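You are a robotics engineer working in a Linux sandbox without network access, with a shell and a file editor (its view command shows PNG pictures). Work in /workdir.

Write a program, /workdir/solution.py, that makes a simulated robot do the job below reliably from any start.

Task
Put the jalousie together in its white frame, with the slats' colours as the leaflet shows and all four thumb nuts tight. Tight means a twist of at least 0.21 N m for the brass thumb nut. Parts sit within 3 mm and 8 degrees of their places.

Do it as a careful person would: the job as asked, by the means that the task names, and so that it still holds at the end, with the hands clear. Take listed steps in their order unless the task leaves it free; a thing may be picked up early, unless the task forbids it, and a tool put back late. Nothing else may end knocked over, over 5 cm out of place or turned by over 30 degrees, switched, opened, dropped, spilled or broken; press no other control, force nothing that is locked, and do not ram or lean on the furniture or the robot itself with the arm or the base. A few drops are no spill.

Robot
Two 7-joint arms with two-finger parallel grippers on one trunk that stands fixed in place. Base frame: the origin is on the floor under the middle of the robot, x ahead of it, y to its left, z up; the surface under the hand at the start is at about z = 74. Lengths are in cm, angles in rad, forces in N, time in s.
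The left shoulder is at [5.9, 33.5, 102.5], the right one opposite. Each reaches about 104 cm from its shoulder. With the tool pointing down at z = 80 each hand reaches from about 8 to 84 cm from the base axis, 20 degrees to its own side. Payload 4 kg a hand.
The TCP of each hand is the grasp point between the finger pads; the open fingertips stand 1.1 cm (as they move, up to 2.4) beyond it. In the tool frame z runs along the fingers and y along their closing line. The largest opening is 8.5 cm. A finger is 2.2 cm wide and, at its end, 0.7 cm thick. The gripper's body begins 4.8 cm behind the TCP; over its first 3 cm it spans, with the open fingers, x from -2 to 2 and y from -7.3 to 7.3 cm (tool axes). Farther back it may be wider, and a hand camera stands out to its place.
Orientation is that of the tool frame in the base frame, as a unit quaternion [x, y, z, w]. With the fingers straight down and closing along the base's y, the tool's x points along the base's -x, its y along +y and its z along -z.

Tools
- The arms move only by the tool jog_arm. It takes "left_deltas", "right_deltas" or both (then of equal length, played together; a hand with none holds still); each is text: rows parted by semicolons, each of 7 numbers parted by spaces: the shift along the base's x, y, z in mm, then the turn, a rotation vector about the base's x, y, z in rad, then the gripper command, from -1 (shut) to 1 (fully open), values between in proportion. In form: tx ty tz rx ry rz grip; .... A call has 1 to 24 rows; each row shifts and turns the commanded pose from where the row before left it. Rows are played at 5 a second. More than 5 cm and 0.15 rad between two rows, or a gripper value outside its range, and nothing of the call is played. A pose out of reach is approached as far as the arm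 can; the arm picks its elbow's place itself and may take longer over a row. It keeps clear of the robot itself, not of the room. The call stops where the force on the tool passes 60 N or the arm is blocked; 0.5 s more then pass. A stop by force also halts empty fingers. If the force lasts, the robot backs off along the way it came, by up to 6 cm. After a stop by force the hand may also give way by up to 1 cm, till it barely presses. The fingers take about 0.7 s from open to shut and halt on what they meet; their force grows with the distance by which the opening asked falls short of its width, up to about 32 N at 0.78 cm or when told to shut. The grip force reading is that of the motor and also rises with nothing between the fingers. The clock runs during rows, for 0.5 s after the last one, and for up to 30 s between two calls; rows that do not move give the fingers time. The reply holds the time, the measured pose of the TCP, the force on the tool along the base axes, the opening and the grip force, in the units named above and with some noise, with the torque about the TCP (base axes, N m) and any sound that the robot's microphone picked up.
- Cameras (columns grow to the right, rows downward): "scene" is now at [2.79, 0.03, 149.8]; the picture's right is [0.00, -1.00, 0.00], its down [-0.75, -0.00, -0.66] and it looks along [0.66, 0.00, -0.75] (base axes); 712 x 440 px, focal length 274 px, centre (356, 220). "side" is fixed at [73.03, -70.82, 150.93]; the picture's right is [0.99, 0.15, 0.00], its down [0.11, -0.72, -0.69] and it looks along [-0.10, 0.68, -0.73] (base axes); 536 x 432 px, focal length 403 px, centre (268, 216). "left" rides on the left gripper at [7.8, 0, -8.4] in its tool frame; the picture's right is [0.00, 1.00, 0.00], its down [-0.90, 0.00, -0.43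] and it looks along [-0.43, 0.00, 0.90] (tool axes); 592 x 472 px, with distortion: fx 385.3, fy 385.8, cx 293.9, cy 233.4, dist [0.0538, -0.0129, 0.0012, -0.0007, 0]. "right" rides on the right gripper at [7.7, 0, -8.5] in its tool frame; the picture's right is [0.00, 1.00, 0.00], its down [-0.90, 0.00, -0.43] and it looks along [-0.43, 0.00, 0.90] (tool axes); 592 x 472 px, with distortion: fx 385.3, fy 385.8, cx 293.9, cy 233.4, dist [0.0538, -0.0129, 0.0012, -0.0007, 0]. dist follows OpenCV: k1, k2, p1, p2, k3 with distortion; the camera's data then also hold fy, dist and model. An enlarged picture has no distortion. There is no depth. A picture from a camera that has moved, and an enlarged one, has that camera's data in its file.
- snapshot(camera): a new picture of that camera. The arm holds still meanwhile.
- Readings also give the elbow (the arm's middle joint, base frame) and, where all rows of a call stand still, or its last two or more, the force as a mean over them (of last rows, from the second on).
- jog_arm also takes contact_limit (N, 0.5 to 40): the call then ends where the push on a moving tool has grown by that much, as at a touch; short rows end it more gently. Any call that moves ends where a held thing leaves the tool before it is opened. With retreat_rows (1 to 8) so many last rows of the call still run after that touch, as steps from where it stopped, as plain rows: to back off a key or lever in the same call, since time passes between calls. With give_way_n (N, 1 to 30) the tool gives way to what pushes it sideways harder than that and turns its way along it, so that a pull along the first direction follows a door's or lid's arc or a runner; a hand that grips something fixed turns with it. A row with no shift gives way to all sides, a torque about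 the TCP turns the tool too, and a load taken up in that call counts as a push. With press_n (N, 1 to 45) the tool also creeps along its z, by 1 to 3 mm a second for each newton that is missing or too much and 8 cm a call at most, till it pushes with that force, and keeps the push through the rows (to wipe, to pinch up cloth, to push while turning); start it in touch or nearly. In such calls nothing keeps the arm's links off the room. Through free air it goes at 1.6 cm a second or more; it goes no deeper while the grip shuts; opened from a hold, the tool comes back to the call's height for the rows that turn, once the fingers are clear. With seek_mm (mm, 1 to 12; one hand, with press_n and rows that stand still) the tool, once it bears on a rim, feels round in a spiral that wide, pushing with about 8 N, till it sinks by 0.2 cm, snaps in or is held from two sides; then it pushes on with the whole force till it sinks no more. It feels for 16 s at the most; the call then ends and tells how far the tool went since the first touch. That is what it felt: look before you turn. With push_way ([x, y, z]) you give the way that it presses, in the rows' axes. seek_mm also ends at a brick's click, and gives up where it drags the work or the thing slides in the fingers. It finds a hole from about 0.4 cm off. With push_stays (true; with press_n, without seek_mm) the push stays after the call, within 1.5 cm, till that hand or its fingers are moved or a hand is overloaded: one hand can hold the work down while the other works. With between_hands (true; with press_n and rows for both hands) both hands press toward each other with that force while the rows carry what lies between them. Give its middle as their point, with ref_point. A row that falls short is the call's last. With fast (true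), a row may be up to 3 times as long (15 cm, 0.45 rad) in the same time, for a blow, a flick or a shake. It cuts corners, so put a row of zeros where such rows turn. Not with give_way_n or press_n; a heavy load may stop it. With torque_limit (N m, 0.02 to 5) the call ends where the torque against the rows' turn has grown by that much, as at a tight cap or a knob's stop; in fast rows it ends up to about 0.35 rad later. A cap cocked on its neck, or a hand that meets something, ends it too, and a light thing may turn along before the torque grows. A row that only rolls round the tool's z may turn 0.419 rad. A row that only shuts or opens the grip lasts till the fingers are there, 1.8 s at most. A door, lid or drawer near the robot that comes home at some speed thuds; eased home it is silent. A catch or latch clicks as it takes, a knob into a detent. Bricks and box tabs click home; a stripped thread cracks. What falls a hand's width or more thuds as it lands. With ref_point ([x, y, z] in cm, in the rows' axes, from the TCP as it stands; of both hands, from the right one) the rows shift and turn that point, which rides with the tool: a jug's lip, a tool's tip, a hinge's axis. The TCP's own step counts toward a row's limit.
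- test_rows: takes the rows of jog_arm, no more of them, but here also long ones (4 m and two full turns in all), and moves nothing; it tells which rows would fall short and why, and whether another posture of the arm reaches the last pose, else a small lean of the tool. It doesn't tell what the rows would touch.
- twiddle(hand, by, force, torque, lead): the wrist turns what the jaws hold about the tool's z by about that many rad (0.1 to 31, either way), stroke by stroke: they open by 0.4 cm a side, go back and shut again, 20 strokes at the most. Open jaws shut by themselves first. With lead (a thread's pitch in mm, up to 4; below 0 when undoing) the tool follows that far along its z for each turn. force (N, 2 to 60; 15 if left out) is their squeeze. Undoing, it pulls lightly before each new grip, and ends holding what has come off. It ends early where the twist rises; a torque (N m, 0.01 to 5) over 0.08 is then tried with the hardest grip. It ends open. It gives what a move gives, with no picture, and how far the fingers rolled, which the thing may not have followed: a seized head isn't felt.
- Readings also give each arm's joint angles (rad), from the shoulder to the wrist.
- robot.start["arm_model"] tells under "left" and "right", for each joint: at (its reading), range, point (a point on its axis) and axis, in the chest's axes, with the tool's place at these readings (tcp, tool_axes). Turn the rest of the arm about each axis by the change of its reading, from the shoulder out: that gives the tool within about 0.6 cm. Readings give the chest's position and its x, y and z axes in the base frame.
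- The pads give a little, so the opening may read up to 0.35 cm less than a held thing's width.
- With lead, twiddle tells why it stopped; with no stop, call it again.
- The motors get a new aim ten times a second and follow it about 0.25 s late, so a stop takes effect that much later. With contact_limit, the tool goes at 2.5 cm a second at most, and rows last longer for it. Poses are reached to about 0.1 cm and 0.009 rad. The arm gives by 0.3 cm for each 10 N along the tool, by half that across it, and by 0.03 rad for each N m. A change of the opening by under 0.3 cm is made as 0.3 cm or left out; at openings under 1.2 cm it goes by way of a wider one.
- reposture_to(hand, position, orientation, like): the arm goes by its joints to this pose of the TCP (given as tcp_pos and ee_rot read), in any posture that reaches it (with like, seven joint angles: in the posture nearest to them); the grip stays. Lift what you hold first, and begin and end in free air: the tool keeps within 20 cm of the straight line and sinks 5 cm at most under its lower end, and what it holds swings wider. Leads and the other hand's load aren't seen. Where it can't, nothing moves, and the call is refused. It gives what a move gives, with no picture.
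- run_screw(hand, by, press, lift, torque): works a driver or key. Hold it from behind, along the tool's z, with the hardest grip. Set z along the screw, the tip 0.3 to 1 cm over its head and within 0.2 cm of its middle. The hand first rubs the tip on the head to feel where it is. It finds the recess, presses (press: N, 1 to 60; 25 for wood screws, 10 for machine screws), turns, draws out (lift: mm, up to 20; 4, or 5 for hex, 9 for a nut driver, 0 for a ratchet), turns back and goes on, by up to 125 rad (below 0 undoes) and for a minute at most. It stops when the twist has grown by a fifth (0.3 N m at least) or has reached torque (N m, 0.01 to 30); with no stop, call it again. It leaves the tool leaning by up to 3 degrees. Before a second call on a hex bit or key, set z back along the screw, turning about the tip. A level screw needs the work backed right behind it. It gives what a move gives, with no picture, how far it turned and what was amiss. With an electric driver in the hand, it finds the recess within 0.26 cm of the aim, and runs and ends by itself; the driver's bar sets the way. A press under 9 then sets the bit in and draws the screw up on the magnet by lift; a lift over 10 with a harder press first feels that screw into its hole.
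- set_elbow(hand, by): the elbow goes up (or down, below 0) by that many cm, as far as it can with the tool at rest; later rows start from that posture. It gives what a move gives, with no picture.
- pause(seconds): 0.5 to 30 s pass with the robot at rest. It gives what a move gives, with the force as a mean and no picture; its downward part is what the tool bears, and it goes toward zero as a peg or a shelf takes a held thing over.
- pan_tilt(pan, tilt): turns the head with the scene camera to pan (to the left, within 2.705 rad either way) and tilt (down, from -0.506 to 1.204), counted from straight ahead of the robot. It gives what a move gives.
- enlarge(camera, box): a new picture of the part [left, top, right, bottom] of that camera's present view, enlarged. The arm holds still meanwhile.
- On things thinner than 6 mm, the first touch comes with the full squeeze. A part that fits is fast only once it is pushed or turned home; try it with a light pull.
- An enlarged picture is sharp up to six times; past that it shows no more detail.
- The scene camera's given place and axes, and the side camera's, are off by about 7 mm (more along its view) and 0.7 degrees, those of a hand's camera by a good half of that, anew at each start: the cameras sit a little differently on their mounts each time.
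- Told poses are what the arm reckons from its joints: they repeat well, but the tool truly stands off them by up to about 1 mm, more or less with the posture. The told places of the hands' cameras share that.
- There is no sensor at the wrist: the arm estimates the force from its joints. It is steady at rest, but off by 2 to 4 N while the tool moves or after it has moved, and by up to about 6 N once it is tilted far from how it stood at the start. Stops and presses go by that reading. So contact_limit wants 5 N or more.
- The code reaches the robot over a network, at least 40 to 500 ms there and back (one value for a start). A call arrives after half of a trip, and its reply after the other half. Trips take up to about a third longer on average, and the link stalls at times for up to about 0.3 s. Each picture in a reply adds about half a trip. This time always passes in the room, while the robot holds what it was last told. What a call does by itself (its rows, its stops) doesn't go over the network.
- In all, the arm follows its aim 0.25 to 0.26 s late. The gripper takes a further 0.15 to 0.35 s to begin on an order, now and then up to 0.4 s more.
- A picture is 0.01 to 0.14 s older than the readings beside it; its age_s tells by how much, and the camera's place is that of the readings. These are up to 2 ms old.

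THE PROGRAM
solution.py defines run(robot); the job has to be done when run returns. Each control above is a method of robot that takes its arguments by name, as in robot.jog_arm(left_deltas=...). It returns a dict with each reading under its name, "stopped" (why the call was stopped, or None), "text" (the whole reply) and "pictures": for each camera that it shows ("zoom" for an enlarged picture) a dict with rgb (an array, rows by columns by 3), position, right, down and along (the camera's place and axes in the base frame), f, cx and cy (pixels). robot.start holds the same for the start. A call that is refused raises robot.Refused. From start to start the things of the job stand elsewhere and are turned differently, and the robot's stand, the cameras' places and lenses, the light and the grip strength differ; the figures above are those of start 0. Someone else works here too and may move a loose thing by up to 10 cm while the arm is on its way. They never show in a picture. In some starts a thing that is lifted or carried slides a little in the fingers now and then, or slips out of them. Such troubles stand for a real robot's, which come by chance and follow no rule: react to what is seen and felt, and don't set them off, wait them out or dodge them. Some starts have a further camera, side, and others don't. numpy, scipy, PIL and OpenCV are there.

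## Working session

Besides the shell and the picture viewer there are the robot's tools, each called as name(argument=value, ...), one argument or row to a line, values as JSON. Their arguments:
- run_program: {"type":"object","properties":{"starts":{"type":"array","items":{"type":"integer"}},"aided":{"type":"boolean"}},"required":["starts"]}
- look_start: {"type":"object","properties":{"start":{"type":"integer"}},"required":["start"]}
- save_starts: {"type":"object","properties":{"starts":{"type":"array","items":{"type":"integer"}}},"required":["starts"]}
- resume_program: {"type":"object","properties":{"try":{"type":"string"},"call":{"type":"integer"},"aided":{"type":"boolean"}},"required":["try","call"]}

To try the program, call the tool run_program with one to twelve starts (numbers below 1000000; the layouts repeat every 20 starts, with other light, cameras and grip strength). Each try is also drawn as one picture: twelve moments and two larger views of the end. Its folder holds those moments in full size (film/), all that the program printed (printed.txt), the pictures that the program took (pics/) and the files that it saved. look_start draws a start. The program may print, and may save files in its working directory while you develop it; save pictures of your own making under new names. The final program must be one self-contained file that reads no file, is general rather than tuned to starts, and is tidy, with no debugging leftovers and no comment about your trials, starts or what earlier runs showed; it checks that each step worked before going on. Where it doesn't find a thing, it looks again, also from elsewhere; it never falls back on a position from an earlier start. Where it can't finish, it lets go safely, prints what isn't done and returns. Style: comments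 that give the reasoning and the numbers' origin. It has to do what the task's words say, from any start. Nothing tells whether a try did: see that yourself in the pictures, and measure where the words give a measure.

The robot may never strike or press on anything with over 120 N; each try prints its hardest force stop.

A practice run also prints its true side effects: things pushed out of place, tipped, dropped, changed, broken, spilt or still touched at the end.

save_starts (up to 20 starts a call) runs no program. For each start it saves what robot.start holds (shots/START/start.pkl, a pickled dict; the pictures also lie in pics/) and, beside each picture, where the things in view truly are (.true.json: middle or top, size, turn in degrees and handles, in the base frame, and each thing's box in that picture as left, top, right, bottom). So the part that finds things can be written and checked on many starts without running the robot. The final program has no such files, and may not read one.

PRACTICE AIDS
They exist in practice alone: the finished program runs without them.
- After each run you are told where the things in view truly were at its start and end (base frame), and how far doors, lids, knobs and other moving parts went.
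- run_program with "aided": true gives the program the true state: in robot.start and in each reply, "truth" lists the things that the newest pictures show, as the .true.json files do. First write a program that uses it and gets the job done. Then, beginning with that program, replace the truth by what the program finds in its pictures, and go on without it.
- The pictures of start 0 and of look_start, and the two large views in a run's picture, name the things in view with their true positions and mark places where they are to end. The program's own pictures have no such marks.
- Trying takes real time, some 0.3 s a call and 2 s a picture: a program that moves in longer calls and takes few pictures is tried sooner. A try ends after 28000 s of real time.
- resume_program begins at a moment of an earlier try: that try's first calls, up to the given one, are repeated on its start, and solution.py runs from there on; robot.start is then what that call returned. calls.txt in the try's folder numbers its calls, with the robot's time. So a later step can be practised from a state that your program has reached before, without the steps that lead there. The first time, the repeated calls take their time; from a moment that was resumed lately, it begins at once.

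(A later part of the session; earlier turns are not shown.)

```bash
cd /workdir && cat src/f_job.py
```

```text
# --------------------------------------------------------------------------------- handling

def tool_for(arm, t):
    """The tool pose that puts the held part at t."""
    return t @ inverse(arm.grasp)


class Handler(Finder):
    """Takes parts, changes the grip on them, and lowers them into their places."""

    def skews(self, part):
        """The angles by which the jaws may come askew. A part in a slot or comb would jam there."""
        points = apply(part.pose, part.kind.shape.skin)
        captive = min(solid.distance(points).min() for solid in self.fixtures + FRAME.placed(self.frame)) < -0.3
        return (0,) if captive else (0, 14, -14)

    def close_on(self, arm, part, plan):
        """Come in over the part, have a last look, and shut the jaws on it."""
        hold = plan.grip.tool @ plan.skew
        expected = part.pose = part.pose @ plan.flip
        arm.asked = plan.grip.opening
        self.travel(arm, expected @ hold @ back(HOVER))
        found = self.detect(part, [self.snap(arm.name)], grid_of(expected, 0.9, 0.9, 0.3, (0, -6, 6)), 0.3, level=True, least=0.5, expected=expected)
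        if found is None:
            part.lose()
            raise Trouble("the %s isn't where it was" % part.kind.name)
        part.pose = part.nearest_flip(found, expected)
        if apart(part.pose, expected)[0] > 0.6 or apart(part.pose, expected)[1] > 8:
            part.sure = False
            raise Trouble("the %s has moved" % part.kind.name)
        part.sure = False
        target = part.pose @ hold
        arm.move(target @ back(2))
        arm.settle(target @ back(2))
        if arm.feel(target, pace=0.35) > 0.25:
            raise Trouble("the fingers met something beside the %s" % part.kind.name)
        arm.jaws(0)
        if not -0.45 < arm.gap - plan.grip.width < 0.45:
            part.lose()
            raise Trouble("the jaws missed the %s" % part.kind.name)
        # The jaws centre the part and square it to their faces; the rest stays as it lay.
        grasp, tips = inverse(arm.pose) @ part.pose, shift(z=fingertip(arm.gap) - 0.5)
        across = grasp[:3, :3] @ plan.grip.tool[:3, 1]
        grasp = tips @ twist(np.r_[0, 0, 0, np.cross(across, (0, 1, 0))]) @ inverse(tips) @ grasp
        grasp[1, 3] = 0
        arm.held, arm.grasp, arm.width, part.pose = part, grasp, arm.gap, None

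    def lift(self, arm):
        """Draw the held part up between its neighbours, in the plane of the jaws, until it is free."""
        across, solids = arm.aim[:3, 1], self.solids()
        way = unit(UP - across * across[2])
        for height in (1.2, 1.7, 2.2, 3, 4, 5, 6.5):
            above = moved(arm.aim, height * way)
            if self.room(apply(above @ arm.grasp, arm.held.kind.shape.skin), solids) > 0.9:
                break
        if arm.feel(above, limit=20, pace=0.5) > 0.5:
            arm.jaws(arm.width + 1.2) if arm.let_go() else None
            raise Trouble("the part is stuck")

    def take(self, part, plan):
        self.park(self.other(plan.arm))
        self.close_on(plan.arm, part, plan)
        self.lift(plan.arm)

    def release(self, arm, more=1.2):
        part = arm.let_go()
        arm.jaws(arm.width + more)
        arm.move(arm.aim @ back(2), pace=0.7)
        arm.move(arm.aim @ back(HOVER - 3))
        return part

    def set_down(self, arm, rest):
        """Lower the held part until the table bears it, and let go."""
        self.travel(arm, moved(tool_for(arm, rest), 1.3 * UP))
        short = arm.feel(moved(tool_for(arm, rest), -0.15 * UP), limit=6)
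        part = self.release(arm)
        # A slat stands as it was put; a nut or a batten may have been put down on a tilt, to fall flat.
        part.sure = part.kind is SLAT and short < 0.5
        if part.sure:
            part.pose = pose((*part.pose[:2, 3], rest[2, 3]), rest[:3, :3])

    def rests(self, part, spots):
        """Goals on the spots: upright, or tilted so little that the part falls upright."""
        if part.kind is NUT:
            # A nut stands on its collar up to a tilt of 38 degrees. One that is upside down is too far
            # round for a single grip, and first goes on its side.
            tilts = ((0, 0), (18, 2), (-18, 2)) + (((90, 9), (-90, 9)) if part.pose is not None and part.pose[2, 2] < -0.4 else ())
            ways = [(turn("z", yaw) @ turn("y", tilt), cost) for yaw in range(0, 360, 30) for tilt, cost in tilts]
        else:
            # A batten on its narrow side tips over from 20 degrees on.
            tilts = ((0, 0),) + (((45, 5), (-45, 5)) if part.kind is BATTEN else ())
            ways = [(turn("z", yaw) @ turn("x", tilt), cost) for yaw in (0, 180) for tilt, cost in tilts]
        return [Goal(cost + price, [moved(spot @ way, (self.table - apply(spot @ way, part.kind.shape.corners)[:, 2].min()) * UP)])
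                for price, spot in spots for way, cost in ways]

    def hand_over(self, slat, spots):
        """Take a lying slat by its edges and pass it to the other hand, which takes its faces."""
        for (_, spot), giver in itertools.product(spots, sorted(self.arms, key=lambda a: -a.side * slat.pose[1, 3])):
            # Both hands lean 45 degrees to their own sides, with the slat between them over the spot.
            station = pose((*spot[:2, 3] + 1.0 * self.frame[:2, 0], self.table + 6), self.frame[:3, :3]) @ turn("x", 45 * giver.side)
            first = self.plan(slat, slat.pose, [Goal(0, [station @ flip]) for flip in BAR_FLIPS], EDGE_GRIPS, [giver], skews=self.skews(slat))
            if first:
                hand = gripper(first.grip.opening).placed(first.goal.poses[0] @ first.grip.tool)
                onward = (self.rests(slat, spots), FACE_GRIPS, [self.other(giver)])
                if self.plan(slat, station, *onward, hand):
                    break
        else:
            return None
        self.take(slat, first)
        self.travel(giver, tool_for(giver, first.goal.poses[0]))
        self.gauge(giver)
        slat.pose = giver.pose @ giver.grasp
        second = self.plan(slat, slat.pose, *onward, gripper(first.grip.opening).placed(giver.pose))
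        if not second:
            raise Trouble("the other hand can't take the slat")
        self.close_on(second.arm, slat, second)
        giver.held = None
        giver.jaws(first.grip.opening)
        giver.move(giver.aim @ back(HOVER), pace=1.5)
        self.park(giver)
        return second

    def fetch(self, part, goals, grips, arms):
        """Get the part into a hand that can bring it to a goal, by way of the table if need be."""
        for _ in range(4):
            self.locate(part)
            plan = self.plan(part, part.pose, goals, grips, arms)
            if plan:
                self.take(part, plan)
                return plan
            halfway = (part.pose[:3, 3] + goals[0].poses[0][:3, 3]) / 2
            onward = [(self.plan(part, t, goals, grips, arms), t) for t in itertools.islice(self.spots(part, halfway), 10)]
            spots = sorted([(plan.cost + 0.2 * rank, t) for rank, (plan, t) in enumerate(onward) if plan], key=lambda spot: spot[0])[:3]
            if not spots:
                raise Trouble("there is no free spot to change the grip on the " + part.kind.name)
            loose = {"slat": FACE_GRIPS, "batten": BATTEN_GRIPS + SIDE_GRIPS, "nut": ANY_NUT_GRIPS}[part.kind.name]
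            plan = self.plan(part, part.pose, self.rests(part, spots), loose, self.arms, skews=self.skews(part))
            if plan:
                self.take(part, plan)
            elif part.kind is SLAT:
                plan = self.hand_over(part, spots)
            if not plan:
                part.sure = False
                raise Trouble("the %s lies where no grip fits" % part.kind.name)
            self.set_down(plan.arm, plan.goal.poses[0])
        raise Trouble("the %s doesn't come to lie right" % part.kind.name)

    def gauge(self, arm):
        """Measure the held part against the frame. It may have slid, though only along the jaws' faces."""
        part, tool = arm.held, arm.pose
        guess = tool @ arm.grasp
        views = [self.snap(arm.name)]
        if part.kind is not NUT:    # the hand's camera sees one end of a bar only; the hand hides a nut from the head
            views.append(self.zoom(guess[:3, 3], part.kind.shape.corners.max() + 6))
        fit = self.fit(part, [self.register(view, part.kind.shape.placed(guess)) for view in views])
        flat = np.abs(arm.grasp[1, :3]) < 0.5
        slack = np.r_[np.where(flat, 0.2, 0.08), np.where(flat, 0.4, 2.0)]
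        slides = np.array([[tool @ shift(x, 0, z + 1.5) @ turn("y", a) @ back(1.5) @ arm.grasp for x in np.arange(-1.2, 1.3, 0.3)
                            for z in np.arange(-0.3, 1.3, 0.3)] for a in np.arange(-21, 22, 3)])
        found = np.array([fit.adjust(t, slack) for t in (guess, *fit.search(slides, 0.3, keep=6)[:2])])
        scores = fit.score(found[:, None], fit.maps(0.04, guess[:3, 3]))[:, 0]
        best = found[0 if scores[0] > scores.max() - 0.03 else scores.argmax()]
        if fit.quality(best)[0] < 0.5:
            raise Trouble("the %s can't be made out in the hand" % part.kind.name)
        arm.grasp = inverse(tool) @ part.nearest_flip(best, guess)

    def lower_in(self, arm, goal, way, depth, enough, offsets):
        """Lower the held part along way to goal, depth cm past first contact; enough cm show that it is in."""
        def tool(at, offset=0):
            return tool_for(arm, moved(goal, (at - depth) * way + offset))

        self.travel(arm, tool(-1.8))
        for attempt, offset in enumerate(offsets):
            if attempt % 3 == 0:
                self.gauge(arm)
                if arm.strain(tool(depth)) > 8 or self.room(apply(tool(depth), gripper(round(arm.width, 1)).skin), self.solids()) <= 0:
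                    raise Trouble("the %s has slid too far in the fingers" % arm.held.kind.name)
            offset = self.frame[:3, :3] @ (*offset, 0)
            arm.settle(tool(-0.5, offset))
            if depth - arm.feel(tool(depth, offset)) > enough:
                return
            arm.move(tool(-0.9, offset), pace=1.0)
        raise Trouble("the %s doesn't go in" % arm.held.kind.name)

    def check_seat(self, arm, part, seat):
        """Measure a bar that has been let go over its seat; tells by how much its worst corner is off."""
        views = [self.snap(arm.name), self.zoom(seat[:3, 3], part.kind.shape.corners.max() + 8)]
        part.pose = None
        views = [self.register(view, part.kind.shape.placed(seat)) for view in views]
        # In its guides a bar can only hang too high, at one end or both.
        hangs = [[seat @ shift(z=z) @ turn("y", a) for z in np.arange(0, 3.3, 0.15)] for a in np.arange(-14, 15)]
        part.pose = self.best_of(part, views, np.array(hangs), (0.02, 0.02, 0.2, 0.1, 1.5, 0.1))
        part.sure = part.pose is not None
        if not part.sure:
            part.last_place = seat[:3, 3]
            raise Trouble("the %s isn't to be seen in its place" % part.kind.name)
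        corners = np.linalg.norm(apply(part.pose, part.kind.shape.corners) - apply(seat, part.kind.shape.corners), axis=1)
        return max(apart(part.pose, seat)[0], corners.max() - 0.15)

    def push_home(self, arm, part, seat):
        """Press a bar that hangs in its guides down with the shut fingertips, toward its higher end."""
        top, half = part.kind.shape.corners[:, 2].max(), part.kind.shape.corners[:, 0].max()
        local = inverse(seat) @ part.pose
        along = np.clip(local[2, 0] * 30, -0.6, 0.6) * half
        tips = Grip(None, 0, 0, 0)
        tools = np.array([[seat @ shift(along, 0.2, top) @ attitude(yaw, lean, roll) @ back(fingertip(0) + 0.3)]
                          for yaw in (0, 180) for lean in (15, 30, 45) for roll in (0, 12, -12)])
        best = self.cheapest(arm, tools, np.zeros(len(tools)), tips, self.solids(part), 30)[1]
        if best is None:
            raise Trouble("the %s can't be pushed home" % part.kind.name)
        arm.asked = 0
        above = moved(tools[best, 0], seat[:3, 2] * (local[2, 3] + along * local[2, 0] + 1.5))
        self.travel(arm, above)
        arm.feel(moved(tools[best, 0], -0.4 * seat[:3, 2]), limit=10, pace=0.3)
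        arm.move(above, above @ back(4))

    def stand_down(self):
        """Put down whatever is held, and take both arms away."""
        for arm in self.arms:
            if arm.held:
                part = arm.held
                try:
                    self.lift(arm)
                    spots = list(itertools.islice(self.spots(part, arm.pose[:3, 3]), 3))
                    rests = np.array([goal.poses for goal in self.rests(part, list(enumerate(spots)))]
                                     + [[moved(spot @ turn("x", 90), 0.9 * UP - spot[2, 3] * UP + self.table * UP) @ flip]
                                        for spot in spots for flip in part.kind.flips if part.kind is SLAT and arm.width > 2])
                    best = self.cheapest(arm, tool_for(arm, rests), np.zeros(len(rests)), Grip(None, arm.width, arm.width + 1.2, 0), self.solids(), 30)[1] if spots else None
                    if best is not None:
                        self.set_down(arm, rests[best, 0])
                except Trouble as why:
                    print("while putting a part aside:", why)
                if arm.held:
                    arm.feel(moved(arm.pose, (self.table + 2 - arm.pose[2, 3]) * UP), pace=0.3)
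                    self.release(arm)
                part.sure = False
            elif arm.asked < arm.gap - 0.1:
                arm.jaws(arm.gap + 1.2)
            if arm.pose[2, 3] < self.table + 12:
                arm.play(trace([arm.aim, arm.aim @ back(4)], 1.0))
            self.park(arm)


# ---------------------------------------------------------------------------------- the job

TIGHT = 0.32        # N m: the task's 0.21, and twice the error of a twist measured against the open hand
PITCH = 0.125       # the studs' thread
NUT_SEAT = 1.9      # a tight nut's middle over the frame: the batten and half of itself
NUT_START = 0.6     # a nut drops this far over a stud before the thread bites


class Job(Handler):
    """The leaflet's steps. Each can be run again after a trouble, from wherever the parts then are."""

    def __init__(self, robot):
        super().__init__(robot)
        self.colours = None

    def get_ready(self):
        for arm in self.arms:
            arm.move(pose(arm.home[:3, 3], arm.aim[:3, :3]))
            arm.swing_to(arm.home)
        self.calibrate()
        self.map_table()
        self.colours = self.read_leaflet()
        for part in self.slats + self.battens:
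            part.lose()
        self.find_stock(self.battens, ON_TRAY, TRAY)
        self.find_stock(self.slats, IN_RACK, RACK)

    def next_part(self, parts, place):
        """Go on with one that went astray, else take the nearest; one that keeps failing waits."""
        part = min((part for part in parts if not part.fitted), key=lambda part: (
            part.failures // 3, part.sure, 0 if part.pose is None else np.linalg.norm(part.pose[:3, 3] - place)))
        part.failures += 1
        return part

    def fit_bar(self, part, seat, put_in):
        """Bring a slat or batten to its seat, unless it already hangs in its guides, and see it home."""
        self.locate(part)
        corners = apply(inverse(seat) @ part.nearest_flip(part.pose, seat), part.kind.shape.corners) - part.kind.shape.corners
        guided = np.abs(corners[:, 1]).max() < 0.3 and np.abs(corners[:, 0].mean()) < 0.25 and corners[:, 2].max() < (3.5 if part.kind is SLAT else 1.8)
        arm = self.right if guided else put_in()
        if guided:
            self.look(arm, seat[:3, 3], 22)
        for _ in range(3):
            if self.check_seat(arm, part, seat) < 0.22:     # the task allows 3 mm
                part.fitted = True
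                return
            if np.abs((inverse(seat) @ part.pose)[:2, 3]).max() > 0.3 or (part.kind is BATTEN and apply(part.pose, part.kind.shape.corners)[:, 2].max() > seat[2, 3] + 2.6):
                break
            self.push_home(arm, part, seat)
        raise Trouble("the %s isn't home" % part.kind.name)

    def fit_slat(self, index):
        mouth = self.frame @ shift(y=SLOT_MOUTHS[index]) @ turn("x", SLOT_LEAN)
        slat = self.next_part([slat for slat in self.slats if slat.colour == self.colours[index]], mouth[:3, 3])

        def put_in():
            # 1.5 cm in, the slot guides the slat and its weight takes it home. Only the right hand can lean
            # the slots' way. The aim is a little to the right: from there the slanted push slides it in.
            goal = mouth @ shift(z=2 - 1.5)
            arm = self.fetch(slat, [Goal(0, [goal])], SLOT_GRIPS, [self.right]).arm
            self.lower_in(arm, goal, -mouth[:3, 2], 1.7, 1.3, [(-0.06, -0.03), (-0.17, -0.05), (0.05, -0.05), (-0.06, -0.11), (-0.06, 0.05), (-0.06, -0.18)])
            self.release(arm, 0.65)
            return arm

        self.fit_bar(slat, mouth @ shift(z=-2.39), put_in)

    def fit_batten(self, side):
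        seat = self.frame @ shift(side * STUD_X, 0, 0.5) @ turn("z", 90)
        self.spot_nuts()        # they may lie in the fingers' way
        batten = self.next_part(self.battens, seat[:3, 3])

        def put_in():
            # Where the far studs are out of an upright hand's reach, the batten comes rolled toward the robot.
            # It then goes only 6 mm onto them, as its holes allow, and falls level when it is let go.
            depths = {0: 1.6, 4: 1.0, 8: 0.6, 11: 0.55}
            goals = [Goal(roll / 3, [self.frame @ shift(side * STUD_X, 0, STUD_TOP - depth + 0.3) @ turn("y", -roll)
                                     @ turn("z", yaw) @ shift(z=0.2)]) for roll, depth in depths.items() for yaw in (90, -90)]
            plan = self.fetch(batten, goals, BATTEN_GRIPS, self.arms)
            goal = plan.goal.poses[0]
            depth = self.frame[2, 3] + STUD_TOP + 0.5 - goal[2, 3]
            self.lower_in(plan.arm, goal, -UP, depth, 0.38, [(0, 0), (0.1, 0), (-0.1, 0), (0, 0), (0, 0.1), (0, -0.1)])
            self.release(plan.arm)
            return plan.arm

        self.fit_bar(batten, seat, put_in)

    def fit_nut(self, x, y):
        stud = self.frame @ shift(x * STUD_X, y * STUD_Y, STUD_TOP)
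        self.spot_nuts()
        nut = self.next_part([nut for nut in self.nuts if nut.pose is not None and not nut.fitted] or self.nuts, stud[:3, 3])
        self.locate(nut)

        def strokes(t, yaws):
            """The wrist turns 120 degrees at a time where it has the room, else 60."""
            return [Goal((120 - size) / 40, [t @ turn("z", yaw - share * size) for share in (0, 0.5, 1)])
                    for size in (120, 60) for yaw in yaws]

        local = inverse(stud) @ nut.pose
        if np.hypot(*local[:2, 3]) < 0.3 and local[2, 3] < 0.6 and local[2, 2] > 0.98:     # on the stud already
            plan = self.plan(nut, nut.pose, strokes(nut.pose, range(0, 360, 60)), WRENCH_GRIPS, self.arms)
            if not plan:
                raise Trouble("no grip fits the nut on its stud")
            plan = plan._replace(flip=inverse(nut.pose) @ plan.goal.poses[0], skew=np.eye(4))
            self.park(self.other(plan.arm))
            self.close_on(plan.arm, nut, plan)
        else:
            plan = self.fetch(nut, strokes(stud @ shift(z=0.9 - NUT_START), range(0, 360, 15)), WRENCH_GRIPS, self.arms)
            around = [(0, 0)] + [(r * np.cos(a), r * np.sin(a)) for r in (0.13, 0.25) for a in np.arange(4) * np.pi / 2 + 6 * r]
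            self.lower_in(plan.arm, plan.goal.poses[0] @ shift(z=-0.1), -UP, NUT_START + 0.1, 0.35, around)
        self.screw(plan.arm, round(apart(plan.goal.poses[0], plan.goal.poses[2])[1]))
        self.park(*self.arms)
        seat = self.frame @ shift(x * STUD_X, y * STUD_Y, NUT_SEAT)
        nut.pose, nut.sure = None, False
        view = self.register(self.zoom(seat[:3, 3] - 5 * y * self.frame[:3, 1], 15), NUT.shape.placed(seat))
        heights = [[seat @ shift(z=z) @ turn("z", spin) for z in np.arange(-0.2, 1.3, 0.1)] for spin in range(0, 60, 4)]
        nut.pose = self.best_of(nut, [view], np.array(heights), (0.03, 0.03, 0.2, 0.5, 0.5, 5))
        if nut.pose is None or apart(nut.pose, seat)[0] > 0.25:
            raise Trouble("the nut isn't down on the batten")
        nut.fitted = nut.sure = True

    def screw(self, arm, stroke):
        """Run the gripped nut down its stud, stroke by stroke, and pull it tight."""
        nut, tool = arm.let_go(), arm.aim
        axis, nut.sure = pose(nut.pose[:3, 3] + tool[:3, 3] - arm.pose[:3, 3]), False
        hold, opening = inverse(axis) @ tool, 3.7       # 4 mm clear of the corners
        travel = max(0, axis[2, 3] - self.frame[2, 3] - NUT_SEAT)
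        turned = proofs = 0

        def wrist():
            return -Rotation.from_matrix(arm.aim[:3, :3] @ tool[:3, :3].T).as_rotvec(degrees=True)[2]

        def wind(end, pace=8, **limit):
            """Turn the hand about the stud, following the thread down."""
            angles = np.linspace(wrist(), end, 2 + int(abs(end - wrist()) / pace))[1:]
            return arm.play([axis @ shift(z=-min(travel, (turned + a) / 360 * PITCH)) @ turn("z", -a) @ hold
                             for a in angles], **limit)

        def twist_felt():
            arm.play([arm.aim] * 3)
            lever = (arm.pose[:3, 3] - axis[:3, 3]) / 100
            return arm.reading("torque")[2] + np.cross(lever, arm.reading("ft_force"))[2]

        def close():
            # 2 mm under the nut's width is the lightest sure grip. Its jaws give way at about half a
            # newton metre, which spares the thread when a stroke runs into the seat.
            arm.jaws(2.3)
            if not 2.38 < arm.gap < 3.0:
                raise Trouble("the nut has left its stud")

        for _ in range(int((travel / PITCH + 2.5) * 360 / stroke) + 12):
            width = arm.gap
            # Once the nut bears, the turn goes on slowly and for 10 degrees only.
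            arrived = wind(wrist() + 10, 1.5, torque_limit=0.45) if proofs else wind(stroke, torque_limit=0.3)
            pried = arm.gap > width + 0.07
            if proofs or pried or not arrived:
                # The reading drifts, so the twist is what goes when the jaws open. That is good to 0.1 N m,
                # and wants a second proof: the same again, or jaws that the nut has pried apart.
                gripped = twist_felt()
                arm.jaws(opening)
                twist_held = gripped - twist_felt()
                proofs = proofs + 1 + pried if twist_held > TIGHT else 0
                if proofs > 1:
                    return arm.move(arm.aim @ back(4), pace=1.0)
            # Go back by whole sixths, to meet the nut the same way again.
            sixths = 60 * ((wrist() + 10) // 60)
            if sixths > 0:
                arm.asked, turned = opening, turned + sixths
                if not (arm.play([arm.aim]) and wind(wrist() - sixths)):
                    raise Trouble("the wrist can't swing back")
            close()
        raise Trouble("the nut turns without getting tight")

    def steps(self):
        yield "finding the kit", self.get_ready
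        for index in range(8):
            yield "slat %d" % (index + 1), functools.partial(self.fit_slat, index)
        for x, depth in ((1, "far"), (-1, "near")):
            yield "the %s batten" % depth, functools.partial(self.fit_batten, x)
        for (x, depth), (y, side) in itertools.product(((1, "far"), (-1, "near")), ((1, "left"), (-1, "right"))):
            yield "the %s %s nut" % (depth, side), functools.partial(self.fit_nut, x, y)

    def attempt(self, name, action):
        for _ in range(8):
            try:
                action()
                return True
            except (Trouble, self.link.robot.Refused) as why:
                print("%s: %s" % (name, why))
            try:
                if self.frame is not None:
                    self.stand_down()
                    self.map_table()
            except (Trouble, self.link.robot.Refused) as why:
                print("while making room:", why)
        return False


def run(robot):
    job = Job(robot)
    steps = list(job.steps())
    while steps and job.attempt(*steps[0]):
        steps.pop(0)
    if job.frame is not None:
        job.attempt("taking the hands away", job.stand_down)
    print("Not done: " + ", ".join(name for name, _ in steps) if steps else "The jalousie is together.")
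```

```bash
cd /workdir && cat build.sh sl.sh lg.sh dev/wrap.py dev/t.py dev/ed.py; ls runs | tail -30; ls dev
```

```text
#!/bin/bash
# usage: build.sh            -> plain program ; build.sh 'python lines' -> with the dev wrapper
cd /workdir; cat src/[a-f]_*.py > solution.py
if [ $# -gt 0 ]; then cat dev/wrap.py >> solution.py; echo "$1" >> solution.py; fi
python3 -c "import ast;ast.parse(open('/workdir/solution.py').read())" && wc -l solution.py
#!/bin/bash
# usage: sl.sh run t0 t1 [width] : compact log between two times
awk -v a=$2 -v b=$3 '$1+0>=a && $1+0<=b && /^ *[0-9]/' /workdir/runs/$1/log.txt | grep -v "${5:-register\|frame_in}" | sed 's/ q \[[^]]*\]//; s/err \[[^]]*\] F/F/; s/  */ /g; s/stopped in row/row/; s/; the commanded.*//; s/the force on the tool changed by as much as was asked/touch/; s/\[ /[/g' | cut -c1-${4:-150}
#!/bin/bash
# usage: lg.sh run-prefix [grep pattern]
for d in /workdir/runs/$1*; do echo "== $d"; grep -E "${2:-STEP|TROUBLE|STOP|SOUND|SWING|CANNOT|NOT ARR|Error|seat|END}" $d/log.txt | cut -c1-${3:-170}; done


# ======================================================================== dev wrapper
import pickle, time, sys, traceback, os
np.set_printoptions(precision=2, suppress=True, linewidth=200)
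LOG=open('log.txt','w'); J=None; NPIC=[0]; FITS=[]; NCALL=[0]
def L(*a):
    print('%6.1f'%(J.link.last['time_s'] if J else 0),*a,file=LOG,flush=True)
def sh(t): return 'None' if t is None else '%s%s'%(t[:3,3].round(2),Rotation.from_matrix(t[:3,:3]).as_euler('xyz',degrees=True).round(1))
def truth(kind,t):
    T=[x for x in (J.link.last.get('truth') or []) if kind in x['name']]
    if not T or t is None: return ''
    x=min(T,key=lambda x:np.linalg.norm(x['centre']-t[:3,3])); return 'TRUE %s yaw %s tilt %s err %s'%(x['centre'],x['yaw'],x['tilt'],t[:3,3]-x['centre'])
def after(cls,name,fn):
    old=getattr(cls,name)
    def new(self,*a,**k):
        t0=time.process_time(); r=old(self,*a,**k); fn(self,r,time.process_time()-t0,*a,**k); return r
    setattr(cls,name,new)
def _call(s,r,dt,control,**k):
    NCALL[0]+=1
    if control in('snapshot','enlarge'): NPIC[0]+=1
    if r.get('stopped'): L('  STOP',r['stopped'][:110])
    extra=[l for l in r['text'].split('\n') if 'sound' in l.lower() or 'heard' in l.lower()]
    if extra: L('  SOUND',extra)
after(Link,'call',_call)
after(View,'__init__',lambda s,r,dt,*a,**k:setattr(s,'n',NPIC[0]))
LASTQ=[None]
def _q(s,r,dt,t):
    LASTQ[0]=(len(FITS),[v.n for v in s.views],np.round(r,2).tolist())
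    FITS.append(dict(views=[(v.n,v.pose.copy()) for v in s.views],shape=[k for k in('FRAME','SLAT_SHAPE','BATTEN_SHAPE','NUT_SHAPE') if globals()[k] is s.shape][0],t=t,q=r))
after(Fit,'quality',_q)
after(Finder,'detect',lambda s,r,dt,part,*a,**k:L('  detect',part.kind.name,sh(r),LASTQ[0],'%.1fs'%dt,truth(part.kind.name,r)))
after(Finder,'frame_in',lambda s,r,dt,*a:L('  frame_in',sh(r),LASTQ[0]))
after(Finder,'register',lambda s,r,dt,v,*a:L('  register',step(s.frame,FITS[-1]['t'])*[1,1,1,57.3,57.3,57.3],LASTQ[0]))
after(Finder,'calibrate',lambda s,r,dt:L('CAL',sh(s.frame),{k:sh(m) for k,m in s.mounts.items()},truth('frame',s.frame)))
after(Finder,'read_leaflet',lambda s,r,dt:L('LEAFLET',r))
after(Finder,'blobs',lambda s,r,dt,v,p:L('  blobs',p.kind.name,v.n,[np.median(b,axis=0).round(0).tolist() for b in r[:8]]))
def _plan(s,r,dt,part,start,*a,**k):
    if start is not part.pose and dt<0.5: return
    L('  plan',part.kind.name,start[:3,3].round(1),'%.1fs'%dt,r and '%s cost %.1f w %.1f grip %s skew %.0f goal %s'%(r.arm.name,r.cost,r.grip.width,sh(r.grip.tool@DOWN),apart(r.skew,np.eye(4))[1],sh(r.goal.poses[0])))
after(Bench,'plan',_plan)
def _feel(s,r,dt,t,**k): L('  feel',s.name,'short %.2f'%r,'err',step(t,s.pose)*[1,1,1,57.3,57.3,57.3],'F',s.reading('ft_force'),'q',s.reading('joint angles').round(1),truth(s.held.kind.name,s.pose@s.grasp) if s.held else '')
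after(Arm,'feel',_feel)
after(Arm,'can_follow',lambda s,r,dt,p:r or L('  CANNOT FOLLOW',s.name,sh(s.aim),sh(p[-1]),s.reading('joint angles')))
after(Arm,'swing_to',lambda s,r,dt,t:np.allclose(t,s.home) or L('  SWING',s.name,sh(t),s.reading('joint angles')))
after(Handler,'close_on',lambda s,r,dt,arm,part,plan:L('  held',arm.name,'gap',arm.gap,arm.reading('gripper_force'),truth(part.kind.name,arm.pose@arm.grasp)))
after(Handler,'check_seat',lambda s,r,dt,*a:L('  seat off %.2f'%r))
_g=Handler.gauge
def gauge(s,arm):
    b=arm.pose@arm.grasp; _g(s,arm); a=arm.pose@arm.grasp; L('  gauge',step(b,a)*[1,1,1,57.3,57.3,57.3],LASTQ[0],truth(arm.held.kind.name,a))
Handler.gauge=gauge
_pl=Arm.play
def play(s,poses,**k):
    r=_pl(s,poses,**k)
    if 'torque_limit' in k: L('  stroke',len(poses),r,'T',s.reading('torque'),'F',s.reading('ft_force'),'gap',s.gap,s.reading('gripper_force'),truth('nut',s.pose)[:46])
    elif len(poses)==3 and all(p is poses[0] for p in poses): L('  still T',s.reading('torque'),'F',s.reading('ft_force'),'gap',s.gap)
    elif not r and not k: L('  NOT ARRIVED',s.name,sh(s.pose),sh(poses[-1]),s.reading('joint angles'))
    return r
Arm.play=play
def dump(name):
    st={k:v for k,v in J.__dict__.items() if k not in('link','left','right','arms')}
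    arms=[{k:v for k,v in a.__dict__.items() if k!='link'} for a in J.arms]
    def enc(o):
        if isinstance(o,Part): return dict(o.__dict__,kind=o.kind.name,_t='Part')
        if isinstance(o,Solid): return dict(o.__dict__,_t='Solid')
        if isinstance(o,View): return dict(o.__dict__,cache={},blind=[],image=o.image.astype(np.uint8),_t='View')
        if isinstance(o,list): return [enc(x) for x in o]
        if isinstance(o,dict): return {k:enc(v) for k,v in o.items()}
        return o
    pickle.dump(enc(dict(st=st,arms=arms,call=NCALL[0],last={k:v for k,v in J.link.last.items() if k not in('pictures','arm_model')})),open(name+'.pkl','wb'))
def restore(robot,path):
    def dec(o):
        if isinstance(o,list): return [dec(x) for x in o]
        if isinstance(o,dict) and '_t' in o:
            x=object.__new__(globals()[o.pop('_t')]); x.__dict__.update(o)
            if isinstance(x,Part): x.kind={'slat':SLAT,'batten':BATTEN,'nut':NUT}[x.kind]
            if isinstance(x,View): x.image=x.image.astype(np.float32)
            return x
        if isinstance(o,dict): return {k:dec(v) for k,v in o.items()}
        return o
    d=dec(pickle.load(open(path,'rb'))); j=object.__new__(Job); j.__dict__.update(d['st']); j.link=Link(robot); j.link.last={**d['last'],**robot.start}
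    j.arms=[]
    for a in d['arms']: x=object.__new__(Arm); x.__dict__.update(a); x.link=j.link; j.arms.append(x)
    j.left,j.right=j.arms; NCALL[0]=d['call']; return j
def run(robot):
    global J
    J=restore(robot,RESUME) if RESUME else Job(robot)
    steps=list(J.steps()); todo=list(range(FIRST,len(steps))) if ONLY is None else ONLY; ok=True
    try:
        if HOOK: HOOK(J,steps)
        for i in todo:
            name,action=steps[i]; dump('s%02d'%i); L('STEP',i,name,'call',NCALL[0])
            def act():
                try: action()
                except Trouble as e: L('TROUBLE',e); raise
            if not J.attempt(name,act): ok=False; print('FAILED',name); break
        dump('end'); L('END call',NCALL[0]); J.attempt('away',J.stand_down)
    except Exception: L(traceback.format_exc()); print(traceback.format_exc().strip().split("\n")[-1][:200]); ok=False
    pickle.dump(FITS,open('fits.pkl','wb')); print('done' if ok else 'NOT DONE','t',J.link.last['time_s'],'pics',NPIC[0])
RESUME=None; FIRST=0; ONLY=None; HOOK=None
def once(s,n,a):
    a(); return True
after(Finder,'best_of',lambda s,r,dt,part,*a,**k:L('  best_of',part.kind.name,sh(r),LASTQ[0],'%.1fs'%dt,truth(part.kind.name,r)))
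import pickle,time,sys,json,glob,os
for f in ('a_geom','b_vision','c_arm','d_bench','e_find','f_job'): exec(open('/workdir/src/%s.py'%f).read())
np.set_printoptions(precision=2,suppress=True,linewidth=170)
def rd(n): return sorted(glob.glob('/workdir/runs/%s*'%n))[0]
def pic(run,name):
    p=glob.glob(rd(run)+'/pics/%s*.png'%name)[0]; d=json.load(open(p[:-4]+'.json')); d['rgb']=cv2.imread(p)[...,::-1].copy(); return d
def draw(v,items,k=1):
    im=cv2.resize(np.clip(v.image,0,255).astype(np.uint8),None,fx=k,fy=k,interpolation=cv2.INTER_CUBIC)
    for sh,t in items:
        s=sh.edges_seen(apply(inverse(t),v.eye)[None])[0]
        for p in v.project(apply(t,sh.edge[s]))[0]:
            if np.abs(p).max()<3000: cv2.circle(im,tuple(np.round(((p+.5)*k-.5)*16).astype(int)),12,(255,0,255),-1,cv2.LINE_AA,4)
    return im
def crop(v,items,p,r,size=300):
    c=v.project(np.array(p,float))[0]; n=r*v.scale(np.array(p,float)); k=size/(2*n)
    M=np.array([[k,0,size/2-k*c[0]],[0,k,size/2-k*c[1]]]); im=cv2.warpAffine(np.clip(v.image,0,255).astype(np.uint8),M,(size,size),flags=cv2.INTER_CUBIC)
    for sh,t in items:
        s=sh.edges_seen(apply(inverse(t),v.eye)[None])[0]
        for q in v.project(apply(t,sh.edge[s]))[0]:
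            if np.abs(q).max()<3000: cv2.circle(im,tuple(np.round((M@np.r_[q,1])*16).astype(int)),14,(255,0,255),-1,cv2.LINE_AA,4)
    return im
def mont(ims,cols,sc=1):
    w=max(i.shape[1] for i in ims);h=max(i.shape[0] for i in ims); W=np.zeros((-(-len(ims)//cols)*h,cols*w,3),np.uint8)
    for k,i in enumerate(ims): W[(k//cols)*h:(k//cols)*h+i.shape[0],(k%cols)*w:(k%cols)*w+i.shape[1]]=i
    cv2.imwrite('/workdir/view/a.png',cv2.resize(W,None,fx=sc,fy=sc,interpolation=cv2.INTER_AREA)[...,::-1])
def pics(run,names,cols=2,sc=1): mont([pic(run,n)['rgb'] for n in names],cols,sc)
def show(t): return None if t is None else np.r_[t[:3,3],Rotation.from_matrix(t[:3,:3]).as_euler('xyz',degrees=True)]
def rect(v,x0,x1,y0,y1,z,s):
    X,Y=np.meshgrid(np.arange(x1,x0,-1/s),np.arange(y1,y0,-1/s),indexing='ij'); uv=v.project(np.stack([X,Y,0*X+z],-1))[0].astype(np.float32)
    return np.clip(cv2.remap(v.image,uv[...,0],uv[...,1],cv2.INTER_LINEAR),0,255).astype(np.uint8)
_P={}
def nth(run,n):
    if run not in _P: _P[run]=sorted([p for p in glob.glob(rd(run)+'/pics/*.png') if not os.path.basename(p).startswith('000_')],key=lambda p:int(os.path.basename(p).split('_')[0]))
    p=_P[run][n-1]; d=json.load(open(p[:-4]+'.json')); d['rgb']=cv2.imread(p)[...,::-1].copy(); d['name']=os.path.basename(p); return d
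_F={}
def fits(run):
    if run not in _F: _F[run]=pickle.load(open(rd(run)+'/fits.pkl','rb'))
    return _F[run]
def fv(run,k):
    f=fits(run)[k]; vs=[]
    for n,p in f['views']:
        d=nth(run,n); v=View(d); v.pose=p; v.name=d['name']; vs.append(v)
    return vs,globals()[f['shape']],f['t']
def state(run,name='end'):
    def dec(o):
        if isinstance(o,list): return [dec(x) for x in o]
        if isinstance(o,dict) and '_t' in o:
            x=object.__new__(globals()[o.pop('_t')]); x.__dict__.update(o)
            if isinstance(x,Part): x.kind={'slat':SLAT,'batten':BATTEN,'nut':NUT}[x.kind]
            if isinstance(x,View): x.image=x.image.astype(np.float32)
            return x
        if isinstance(o,dict): return {k:dec(v) for k,v in o.items()}
        return o
    d=dec(pickle.load(open(rd(run)+'/%s.pkl'%name,'rb'))); j=object.__new__(Job); j.__dict__.update(d['st']); j.link=object.__new__(Link); j.link.last=d['last']
    j.arms=[]
    for a in d['arms']: x=object.__new__(Arm); x.__dict__.update(a); x.link=j.link; j.arms.append(x)
    j.left,j.right=j.arms; return j
def showfit(run,ks,k=1,cols=2):
    ims=[]
    for i in ks:
        vs,sh,t=fv(run,i); ims+=[draw(v,[(sh,t)],k) for v in vs]
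    mont(ims,cols)
def sub(f,a,b):
    f='/workdir/src/'+f; import glob; f=glob.glob(f+'*')[0]
    s=open(f).read(); assert s.count(a)==1,(f,s.count(a),a); open(f,'w').write(s.replace(a,b))
002_start19
003_start1
004_start1
005_start1
006_start1
007_start1
008_start1
009_start1
010_start0
010_start10
010_start19
011_start1
012_start0
012_start1
012_start19
013_start0
013_start1
013_start19
014_start0
014_start1
014_start19
015_start0
015_start1
015_start19
c1.py
cal.pkl
e1.py
e2.py
e3.py
e4.py
e5.py
e6.py
ed.py
l1.py
m1.py
m2.py
m3.py
m4.py
m_start1.npy
m_start1b.npy
r1.py
st.py
t.py
t1.py
t2.py
t3.py
t4.py
vis.py
wrap.py
xlib.py
```

View /workdir/view/a.png

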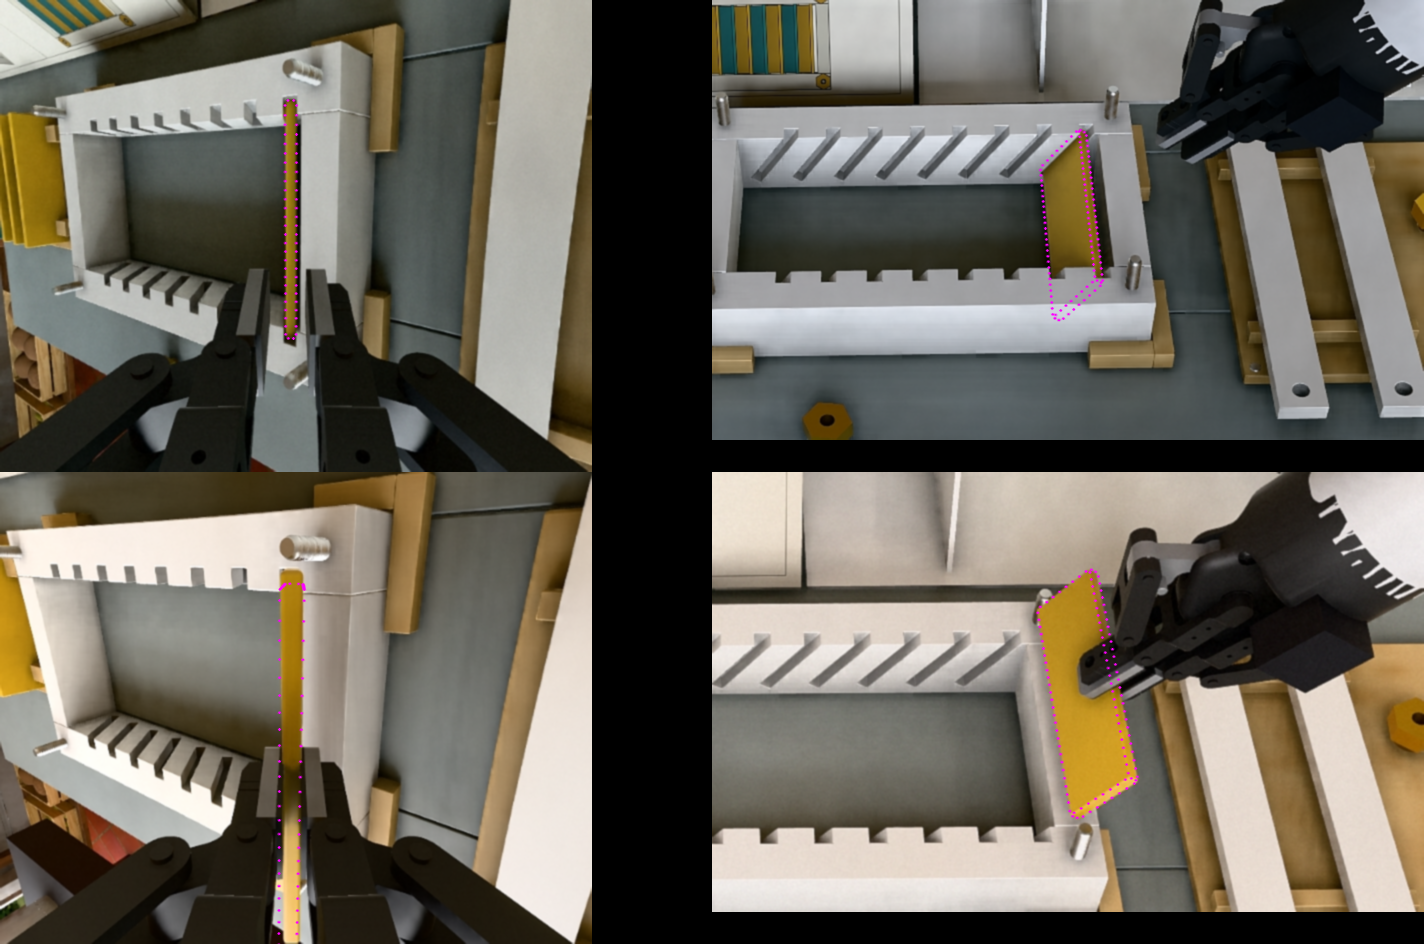

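```bash
cd /workdir && ./sl.sh 015_start19 0 400 200 xxx | head -60; echo; ./sl.sh 015_start0 60 400 200 xxx | head -50
```

```text
 0.0 STEP 0 finding the kit call 0
 22.7 frame_in [54.68 -6.58 78.17][-1. -2.2 -0.3] (0, [2], [0.65, 0.89])
 27.9 frame_in [53.89 -5.34 77.64][0.3 0.1 -0.1] (1, [3], [0.95, 0.86])
 30.3 frame_in [53.88 -5.34 77.64][-0.1 0. -0.2] (2, [4], [0.95, 0.86])
 33.6 frame_in [53.73 -5.04 77.82][0.2 -0.1 -0.2] (3, [5], [0.98, 0.86])
 37.1 frame_in [53.83 -5.39 77.66][0.2 0.6 -0.1] (4, [6], [0.96, 0.85])
 41.8 frame_in [53.8 -5.28 77.72][0.2 -0.5 -0.2] (5, [7], [0.89, 0.84])
 51.9 frame_in [53.95 -5.77 78.81][-1. -0. -0.4] (6, [8], [0.94, 0.85])
 54.5 frame_in [54.04 -5.79 78.62][-0.6 -0.1 -0.4] (7, [9], [0.96, 0.85])
 57.5 frame_in [54.01 -5.38 78.76][-1.1 -0.1 -0.2] (8, [10], [0.94, 0.81])
 57.5 CAL [53.93 -5.43 78.2 ][0. 0. -0.1] {'scene': '[0.29 -2.89 -0.39][-2.2 -0.9 0.5]', 'left': '[0.05 -0.06 0.53][-0.1 -0.8 -0.4]', 'right': '[0.02 -0.07 -0.55][-0.1 0.2 -0. ]'} TRUE [54.0, -5.5, 77
 66.4 LEAFLET ['yellow', 'teal', 'yellow', 'teal', 'yellow', 'teal', 'yellow', 'teal']
 74.0 detect batten [52.1 -26.95 76.26][0.1 -0.1 -0.2] (9, [14, 15], [0.88, 0.94]) 1.0s TRUE [52.2, -27.0, 76.3] yaw 0.0 tilt 0 err [-0.1 0.05 -0.04]
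 74.0 detect batten [52.1 -32.74 76.25][-0.2 -0. -0.1] (10, [14, 15], [1.0, 0.97]) 0.9s TRUE [52.2, -32.8, 76.3] yaw 0.0 tilt 0 err [-0.1 0.06 -0.05]
 88.2 detect slat [55.36 16.49 76.62][-0.5 -0.1 0.1] (11, [17, 18], [0.81, 0.98]) 0.8s TRUE [55.5, 16.4, 76.8] yaw -90.0 tilt 0 err [-0.14 0.09 -0.18]
 88.2 detect slat [55.37 19.2 76.61][-0.2 -0.1 0. ] (12, [17, 18], [0.81, 0.98]) 0.7s TRUE [55.5, 19.1, 76.8] yaw -90.0 tilt 0 err [-0.13 0.1 -0.19]
 88.2 detect slat [55.39 13.79 76.63][-0.7 -0. 0. ] (13, [17, 18], [0.93, 0.97]) 0.7s TRUE [55.5, 13.7, 76.8] yaw -90.0 tilt 0 err [-0.11 0.09 -0.17]
 88.2 detect slat [55.42 21.93 76.67][-0.4 0. -0.1] (14, [17, 18], [0.78, 0.75]) 0.7s TRUE [55.5, 21.8, 76.8] yaw -90.0 tilt 0 err [-0.08 0.13 -0.13]
 88.2 detect slat [55.46 32.73 76.78][0.3 0.3 -0. ] (15, [17, 18], [0.64, 0.65]) 0.6s TRUE [55.5, 32.6, 76.8] yaw -90.0 tilt 0 err [-0.04 0.13 -0.02]
 88.2 detect slat [55.54 24.66 76.65][0.8 0. -0.1] (16, [17, 18], [0.77, 0.76]) 0.6s TRUE [55.5, 24.5, 76.8] yaw -90.0 tilt 0 err [0.04 0.16 -0.15]
 88.2 detect slat None (17, [17, 18], [0.83, 0.44]) 0.5s 
 88.2 detect slat None (18, [17, 18], [0.83, 0.44]) 0.5s 
 88.2 STEP 1 slat 1 call 42
 88.2 plan slat [55.4 13.8 76.6] 0.0s right cost 2.6 w 0.6 grip [-0.1 0. 3.13][-0. -5. 0.] skew 0 goal [53.91 -16.52 78.61][35. 0. -0.1]
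 104.3 detect slat [55.35 13.79 76.62][-0.7 -0.3 -0.1] (19, [19], [1.0, 0.64]) 0.5s TRUE [55.5, 13.7, 76.8] yaw -90.0 tilt 0 err [-0.15 0.09 -0.18]
 111.8 feel right short -0.06 F [-1.3 0.3 1. ] 
 113.1 held right gap 0.6 30.9 TRUE [55.5, 13.8, 76.8] yaw -90.0 tilt 1 err [-0.15 -0.01 -0.18]
 115.4 feel right short -0.07 F [-1. 0. -2.2] TRUE [55.5, 13.8, 79.9] yaw -90.0 tilt 1 err [-0.14 0.04 -0.14]
 120.6 register [0.01 0.1 0.01 0.11 -0.08 0.05] (20, [20], [0.92, 0.85])
 120.6 register [0.03 0.01 -0.04 0.24 -0.04 0.21] (21, [21], [0.63, 0.86])
 120.6 gauge [-0.36 -0.59 0.91 -1.15 1.33 -0.1 ] (22, [20, 21], [0.81, 0.92]) TRUE [54.2, -18.8, 81.6] yaw -90.0 tilt 35 err [-0.54 -0.41 0.72]
 120.6 TROUBLE the slat has slid too far in the fingers
 120.6 Traceback (most recent call last):

 62.5 frame_in [74.65 -0.58 78.66][0. 0.1 -0.4] (6, [8], [0.95, 0.89])
 65.8 frame_in [74.67 -0.57 78.86][0.4 0.5 -0.4] (7, [9], [0.94, 0.88])
 69.8 frame_in [74.71 -0.51 78.62][-0. -0.2 -0.3] (8, [10], [0.88, 0.87])
 69.8 CAL [74.02 -0.41 78.24][0. 0. -0.1] {'scene': '[-0.21 1.59 -0.65][0.6 -0.5 0.8]', 'left': '[-0.21 0.66 0.5 ][0. 0.2 -0.3]', 'right': '[0.16 0.18 -0.94][-0.1 0.2 0. ]'} TRUE [74.0, -0.5, 77.3] ya
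 78.1 LEAFLET ['yellow', 'teal', 'yellow', 'teal', 'yellow', 'teal', 'yellow', 'teal']
 90.0 detect batten [72.2 -27.71 76.26][-0.2 -0.1 -0.1] (9, [14, 15], [0.92, 0.97]) 1.0s TRUE [72.2, -27.8, 76.3] yaw 0.0 tilt 0 err [-0. 0.09 -0.04]
 90.0 detect batten [72.2 -21.91 76.25][-0.1 -0.1 -0.1] (10, [14, 15], [0.99, 0.89]) 0.6s TRUE [72.2, -22.0, 76.3] yaw 0.0 tilt 0 err [0. 0.09 -0.05]
 108.0 detect slat [75.45 18.7 76.55][-0.2 0. -0. ] (11, [17, 18], [0.77, 0.97]) 0.9s TRUE [75.5, 18.8, 76.8] yaw -90.0 tilt 0 err [-0.05 -0.1 -0.25]
 108.0 detect slat [75.52 24.12 76.57][-0.2 0.1 -0. ] (12, [17, 18], [0.8, 0.96]) 0.8s TRUE [75.5, 24.1, 76.8] yaw -90.0 tilt 0 err [0.02 0.02 -0.23]
 108.0 detect slat [75.49 21.4 76.57][-0.4 -0.1 0.1] (13, [17, 18], [0.97, 0.94]) 1.0s TRUE [75.5, 21.4, 76.8] yaw -90.0 tilt 0 err [-0.01 0. -0.23]
 108.0 detect slat [75.48 26.84 76.58][-0.1 0. 0.1] (14, [17, 18], [0.8, 0.57]) 0.8s TRUE [75.5, 26.9, 76.8] yaw -90.0 tilt 0 err [-0.02 -0.06 -0.22]
 108.0 detect slat [75.45 37.71 76.74][0.2 0.3 -0. ] (15, [17, 18], [0.7, 0.87]) 1.2s TRUE [75.5, 37.7, 76.8] yaw -90.0 tilt 0 err [-0.05 0.01 -0.06]
 108.0 detect slat [75.47 29.57 76.63][-0.4 0. -0.1] (16, [17, 18], [0.75, 0.94]) 1.1s TRUE [75.5, 29.6, 76.8] yaw -90.0 tilt 0 err [-0.03 -0.03 -0.17]
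 108.0 detect slat [75.46 32.29 76.6 ][0.3 0.1 -0.2] (17, [17, 18], [0.8, 0.96]) 0.7s TRUE [75.5, 32.2, 76.8] yaw -90.0 tilt 0 err [-0.04 0.09 -0.2 ]
 108.0 detect slat [75.45 35.01 76.62][0.6 -0. -0.1] (18, [17, 18], [0.93, 0.83]) 0.8s TRUE [75.5, 35.0, 76.8] yaw -90.0 tilt 0 err [-0.05 0.01 -0.18]
 108.0 STEP 1 slat 1 call 42
 108.0 plan slat [75.5 18.7 76.6] 0.0s None
 108.0 plan slat [75.5 18.7 76.6] 0.1s left cost 2.9 w 0.6 grip [-0.32 0. 3.18][-0. -15. 0.] skew 0 goal [59. -8.38 75.96][0. 0. -90.1]
 119.6 detect slat [75.53 18.8 76.55][-0.2 0. -0.1] (19, [19], [0.98, 1.0]) 0.4s TRUE [75.5, 18.8, 76.8] yaw -90.0 tilt 0 err [0.03 -0. -0.25]
 128.4 feel left short -0.03 F [-0.8 -1.5 0.4] 
 130.1 held left gap 0.6 30.5 TRUE [75.5, 18.8, 76.8] yaw -90.0 tilt 1 err [0.03 -0.02 -0.25]
 132.5 feel left short 0.06 F [-0.9 -1.6 -0.3] TRUE [75.5, 19.1, 79.7] yaw -90.0 tilt 1 err [0.04 -0.04 -0.27]
 142.5 feel left short -0.01 F [-1. 1.4 -0.6] TRUE [59.1, -8.2, 76.0] yaw -180.0 tilt 0 err [-0.06 -0.16 -0.19]
 147.3 plan slat [59. -8.4 76. ] 0.0s right cost 1.8 w 0.6 grip [-0.32 0. 3.18][-0. -15. 0.] skew 0 goal [73.99 -11.5 78.65][35. 0. -0.1]
 158.5 detect slat [59.12 -8.18 75.96][0. -0.1 89.5] (20, [20], [0.97, 1.0]) 0.4s TRUE [59.1, -8.3, 76.0] yaw 180.0 tilt 0 err [0.02 0.12 -0.04]
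 167.2 feel right short -0.06 F [0.7 1. 1.5] 
 168.7 held right gap 0.6 30.7 TRUE [59.1, -8.3, 76.0] yaw 180.0 tilt 1 err [0.02 0.12 -0.04]
 170.3 feel right short -0.01 F [1.1 0.6 0.6] TRUE [59.1, -8.4, 77.2] yaw 180.0 tilt 1 err [-0.05 0.08 -0.06]
 177.0 register [0. 0.1 -0.05 0.24 -0.02 0.12] (21, [21], [0.96, 0.85])
 177.0 register [0.02 -0.01 -0.01 -0.05 -0.04 -0.06] (22, [22], [0.96, 0.89])
 177.0 gauge [-0.08 0.05 0. -0.72 0.08 -0.21] (23, [21, 22], [0.86, 0.95]) TRUE [73.9, -13.5, 81.6] yaw 90.0 tilt 35 err [-0.05 0.09 0.03]
 186.7 feel right short -0.05 F [-0.6 2.8 2.7] TRUE [74.0, -11.4, 78.3] yaw 90.0 tilt 36 err [-0. -0.1 0.32]
 191.8 register [0. 0.1 -0.03 0.1 0.03 0.07] (24, [23], [0.95, 0.85])
 191.8 register [-0.04 -0. 0.05 -0.02 0.01 -0.03] (25, [24], [0.98, 0.94])
 191.8 best_of slat None (26, [23, 24], [0.85, 0.53]) 0.3s 
 191.8 TROUBLE the slat isn't to be seen in its place
 191.8 Traceback (most recent call last):
```

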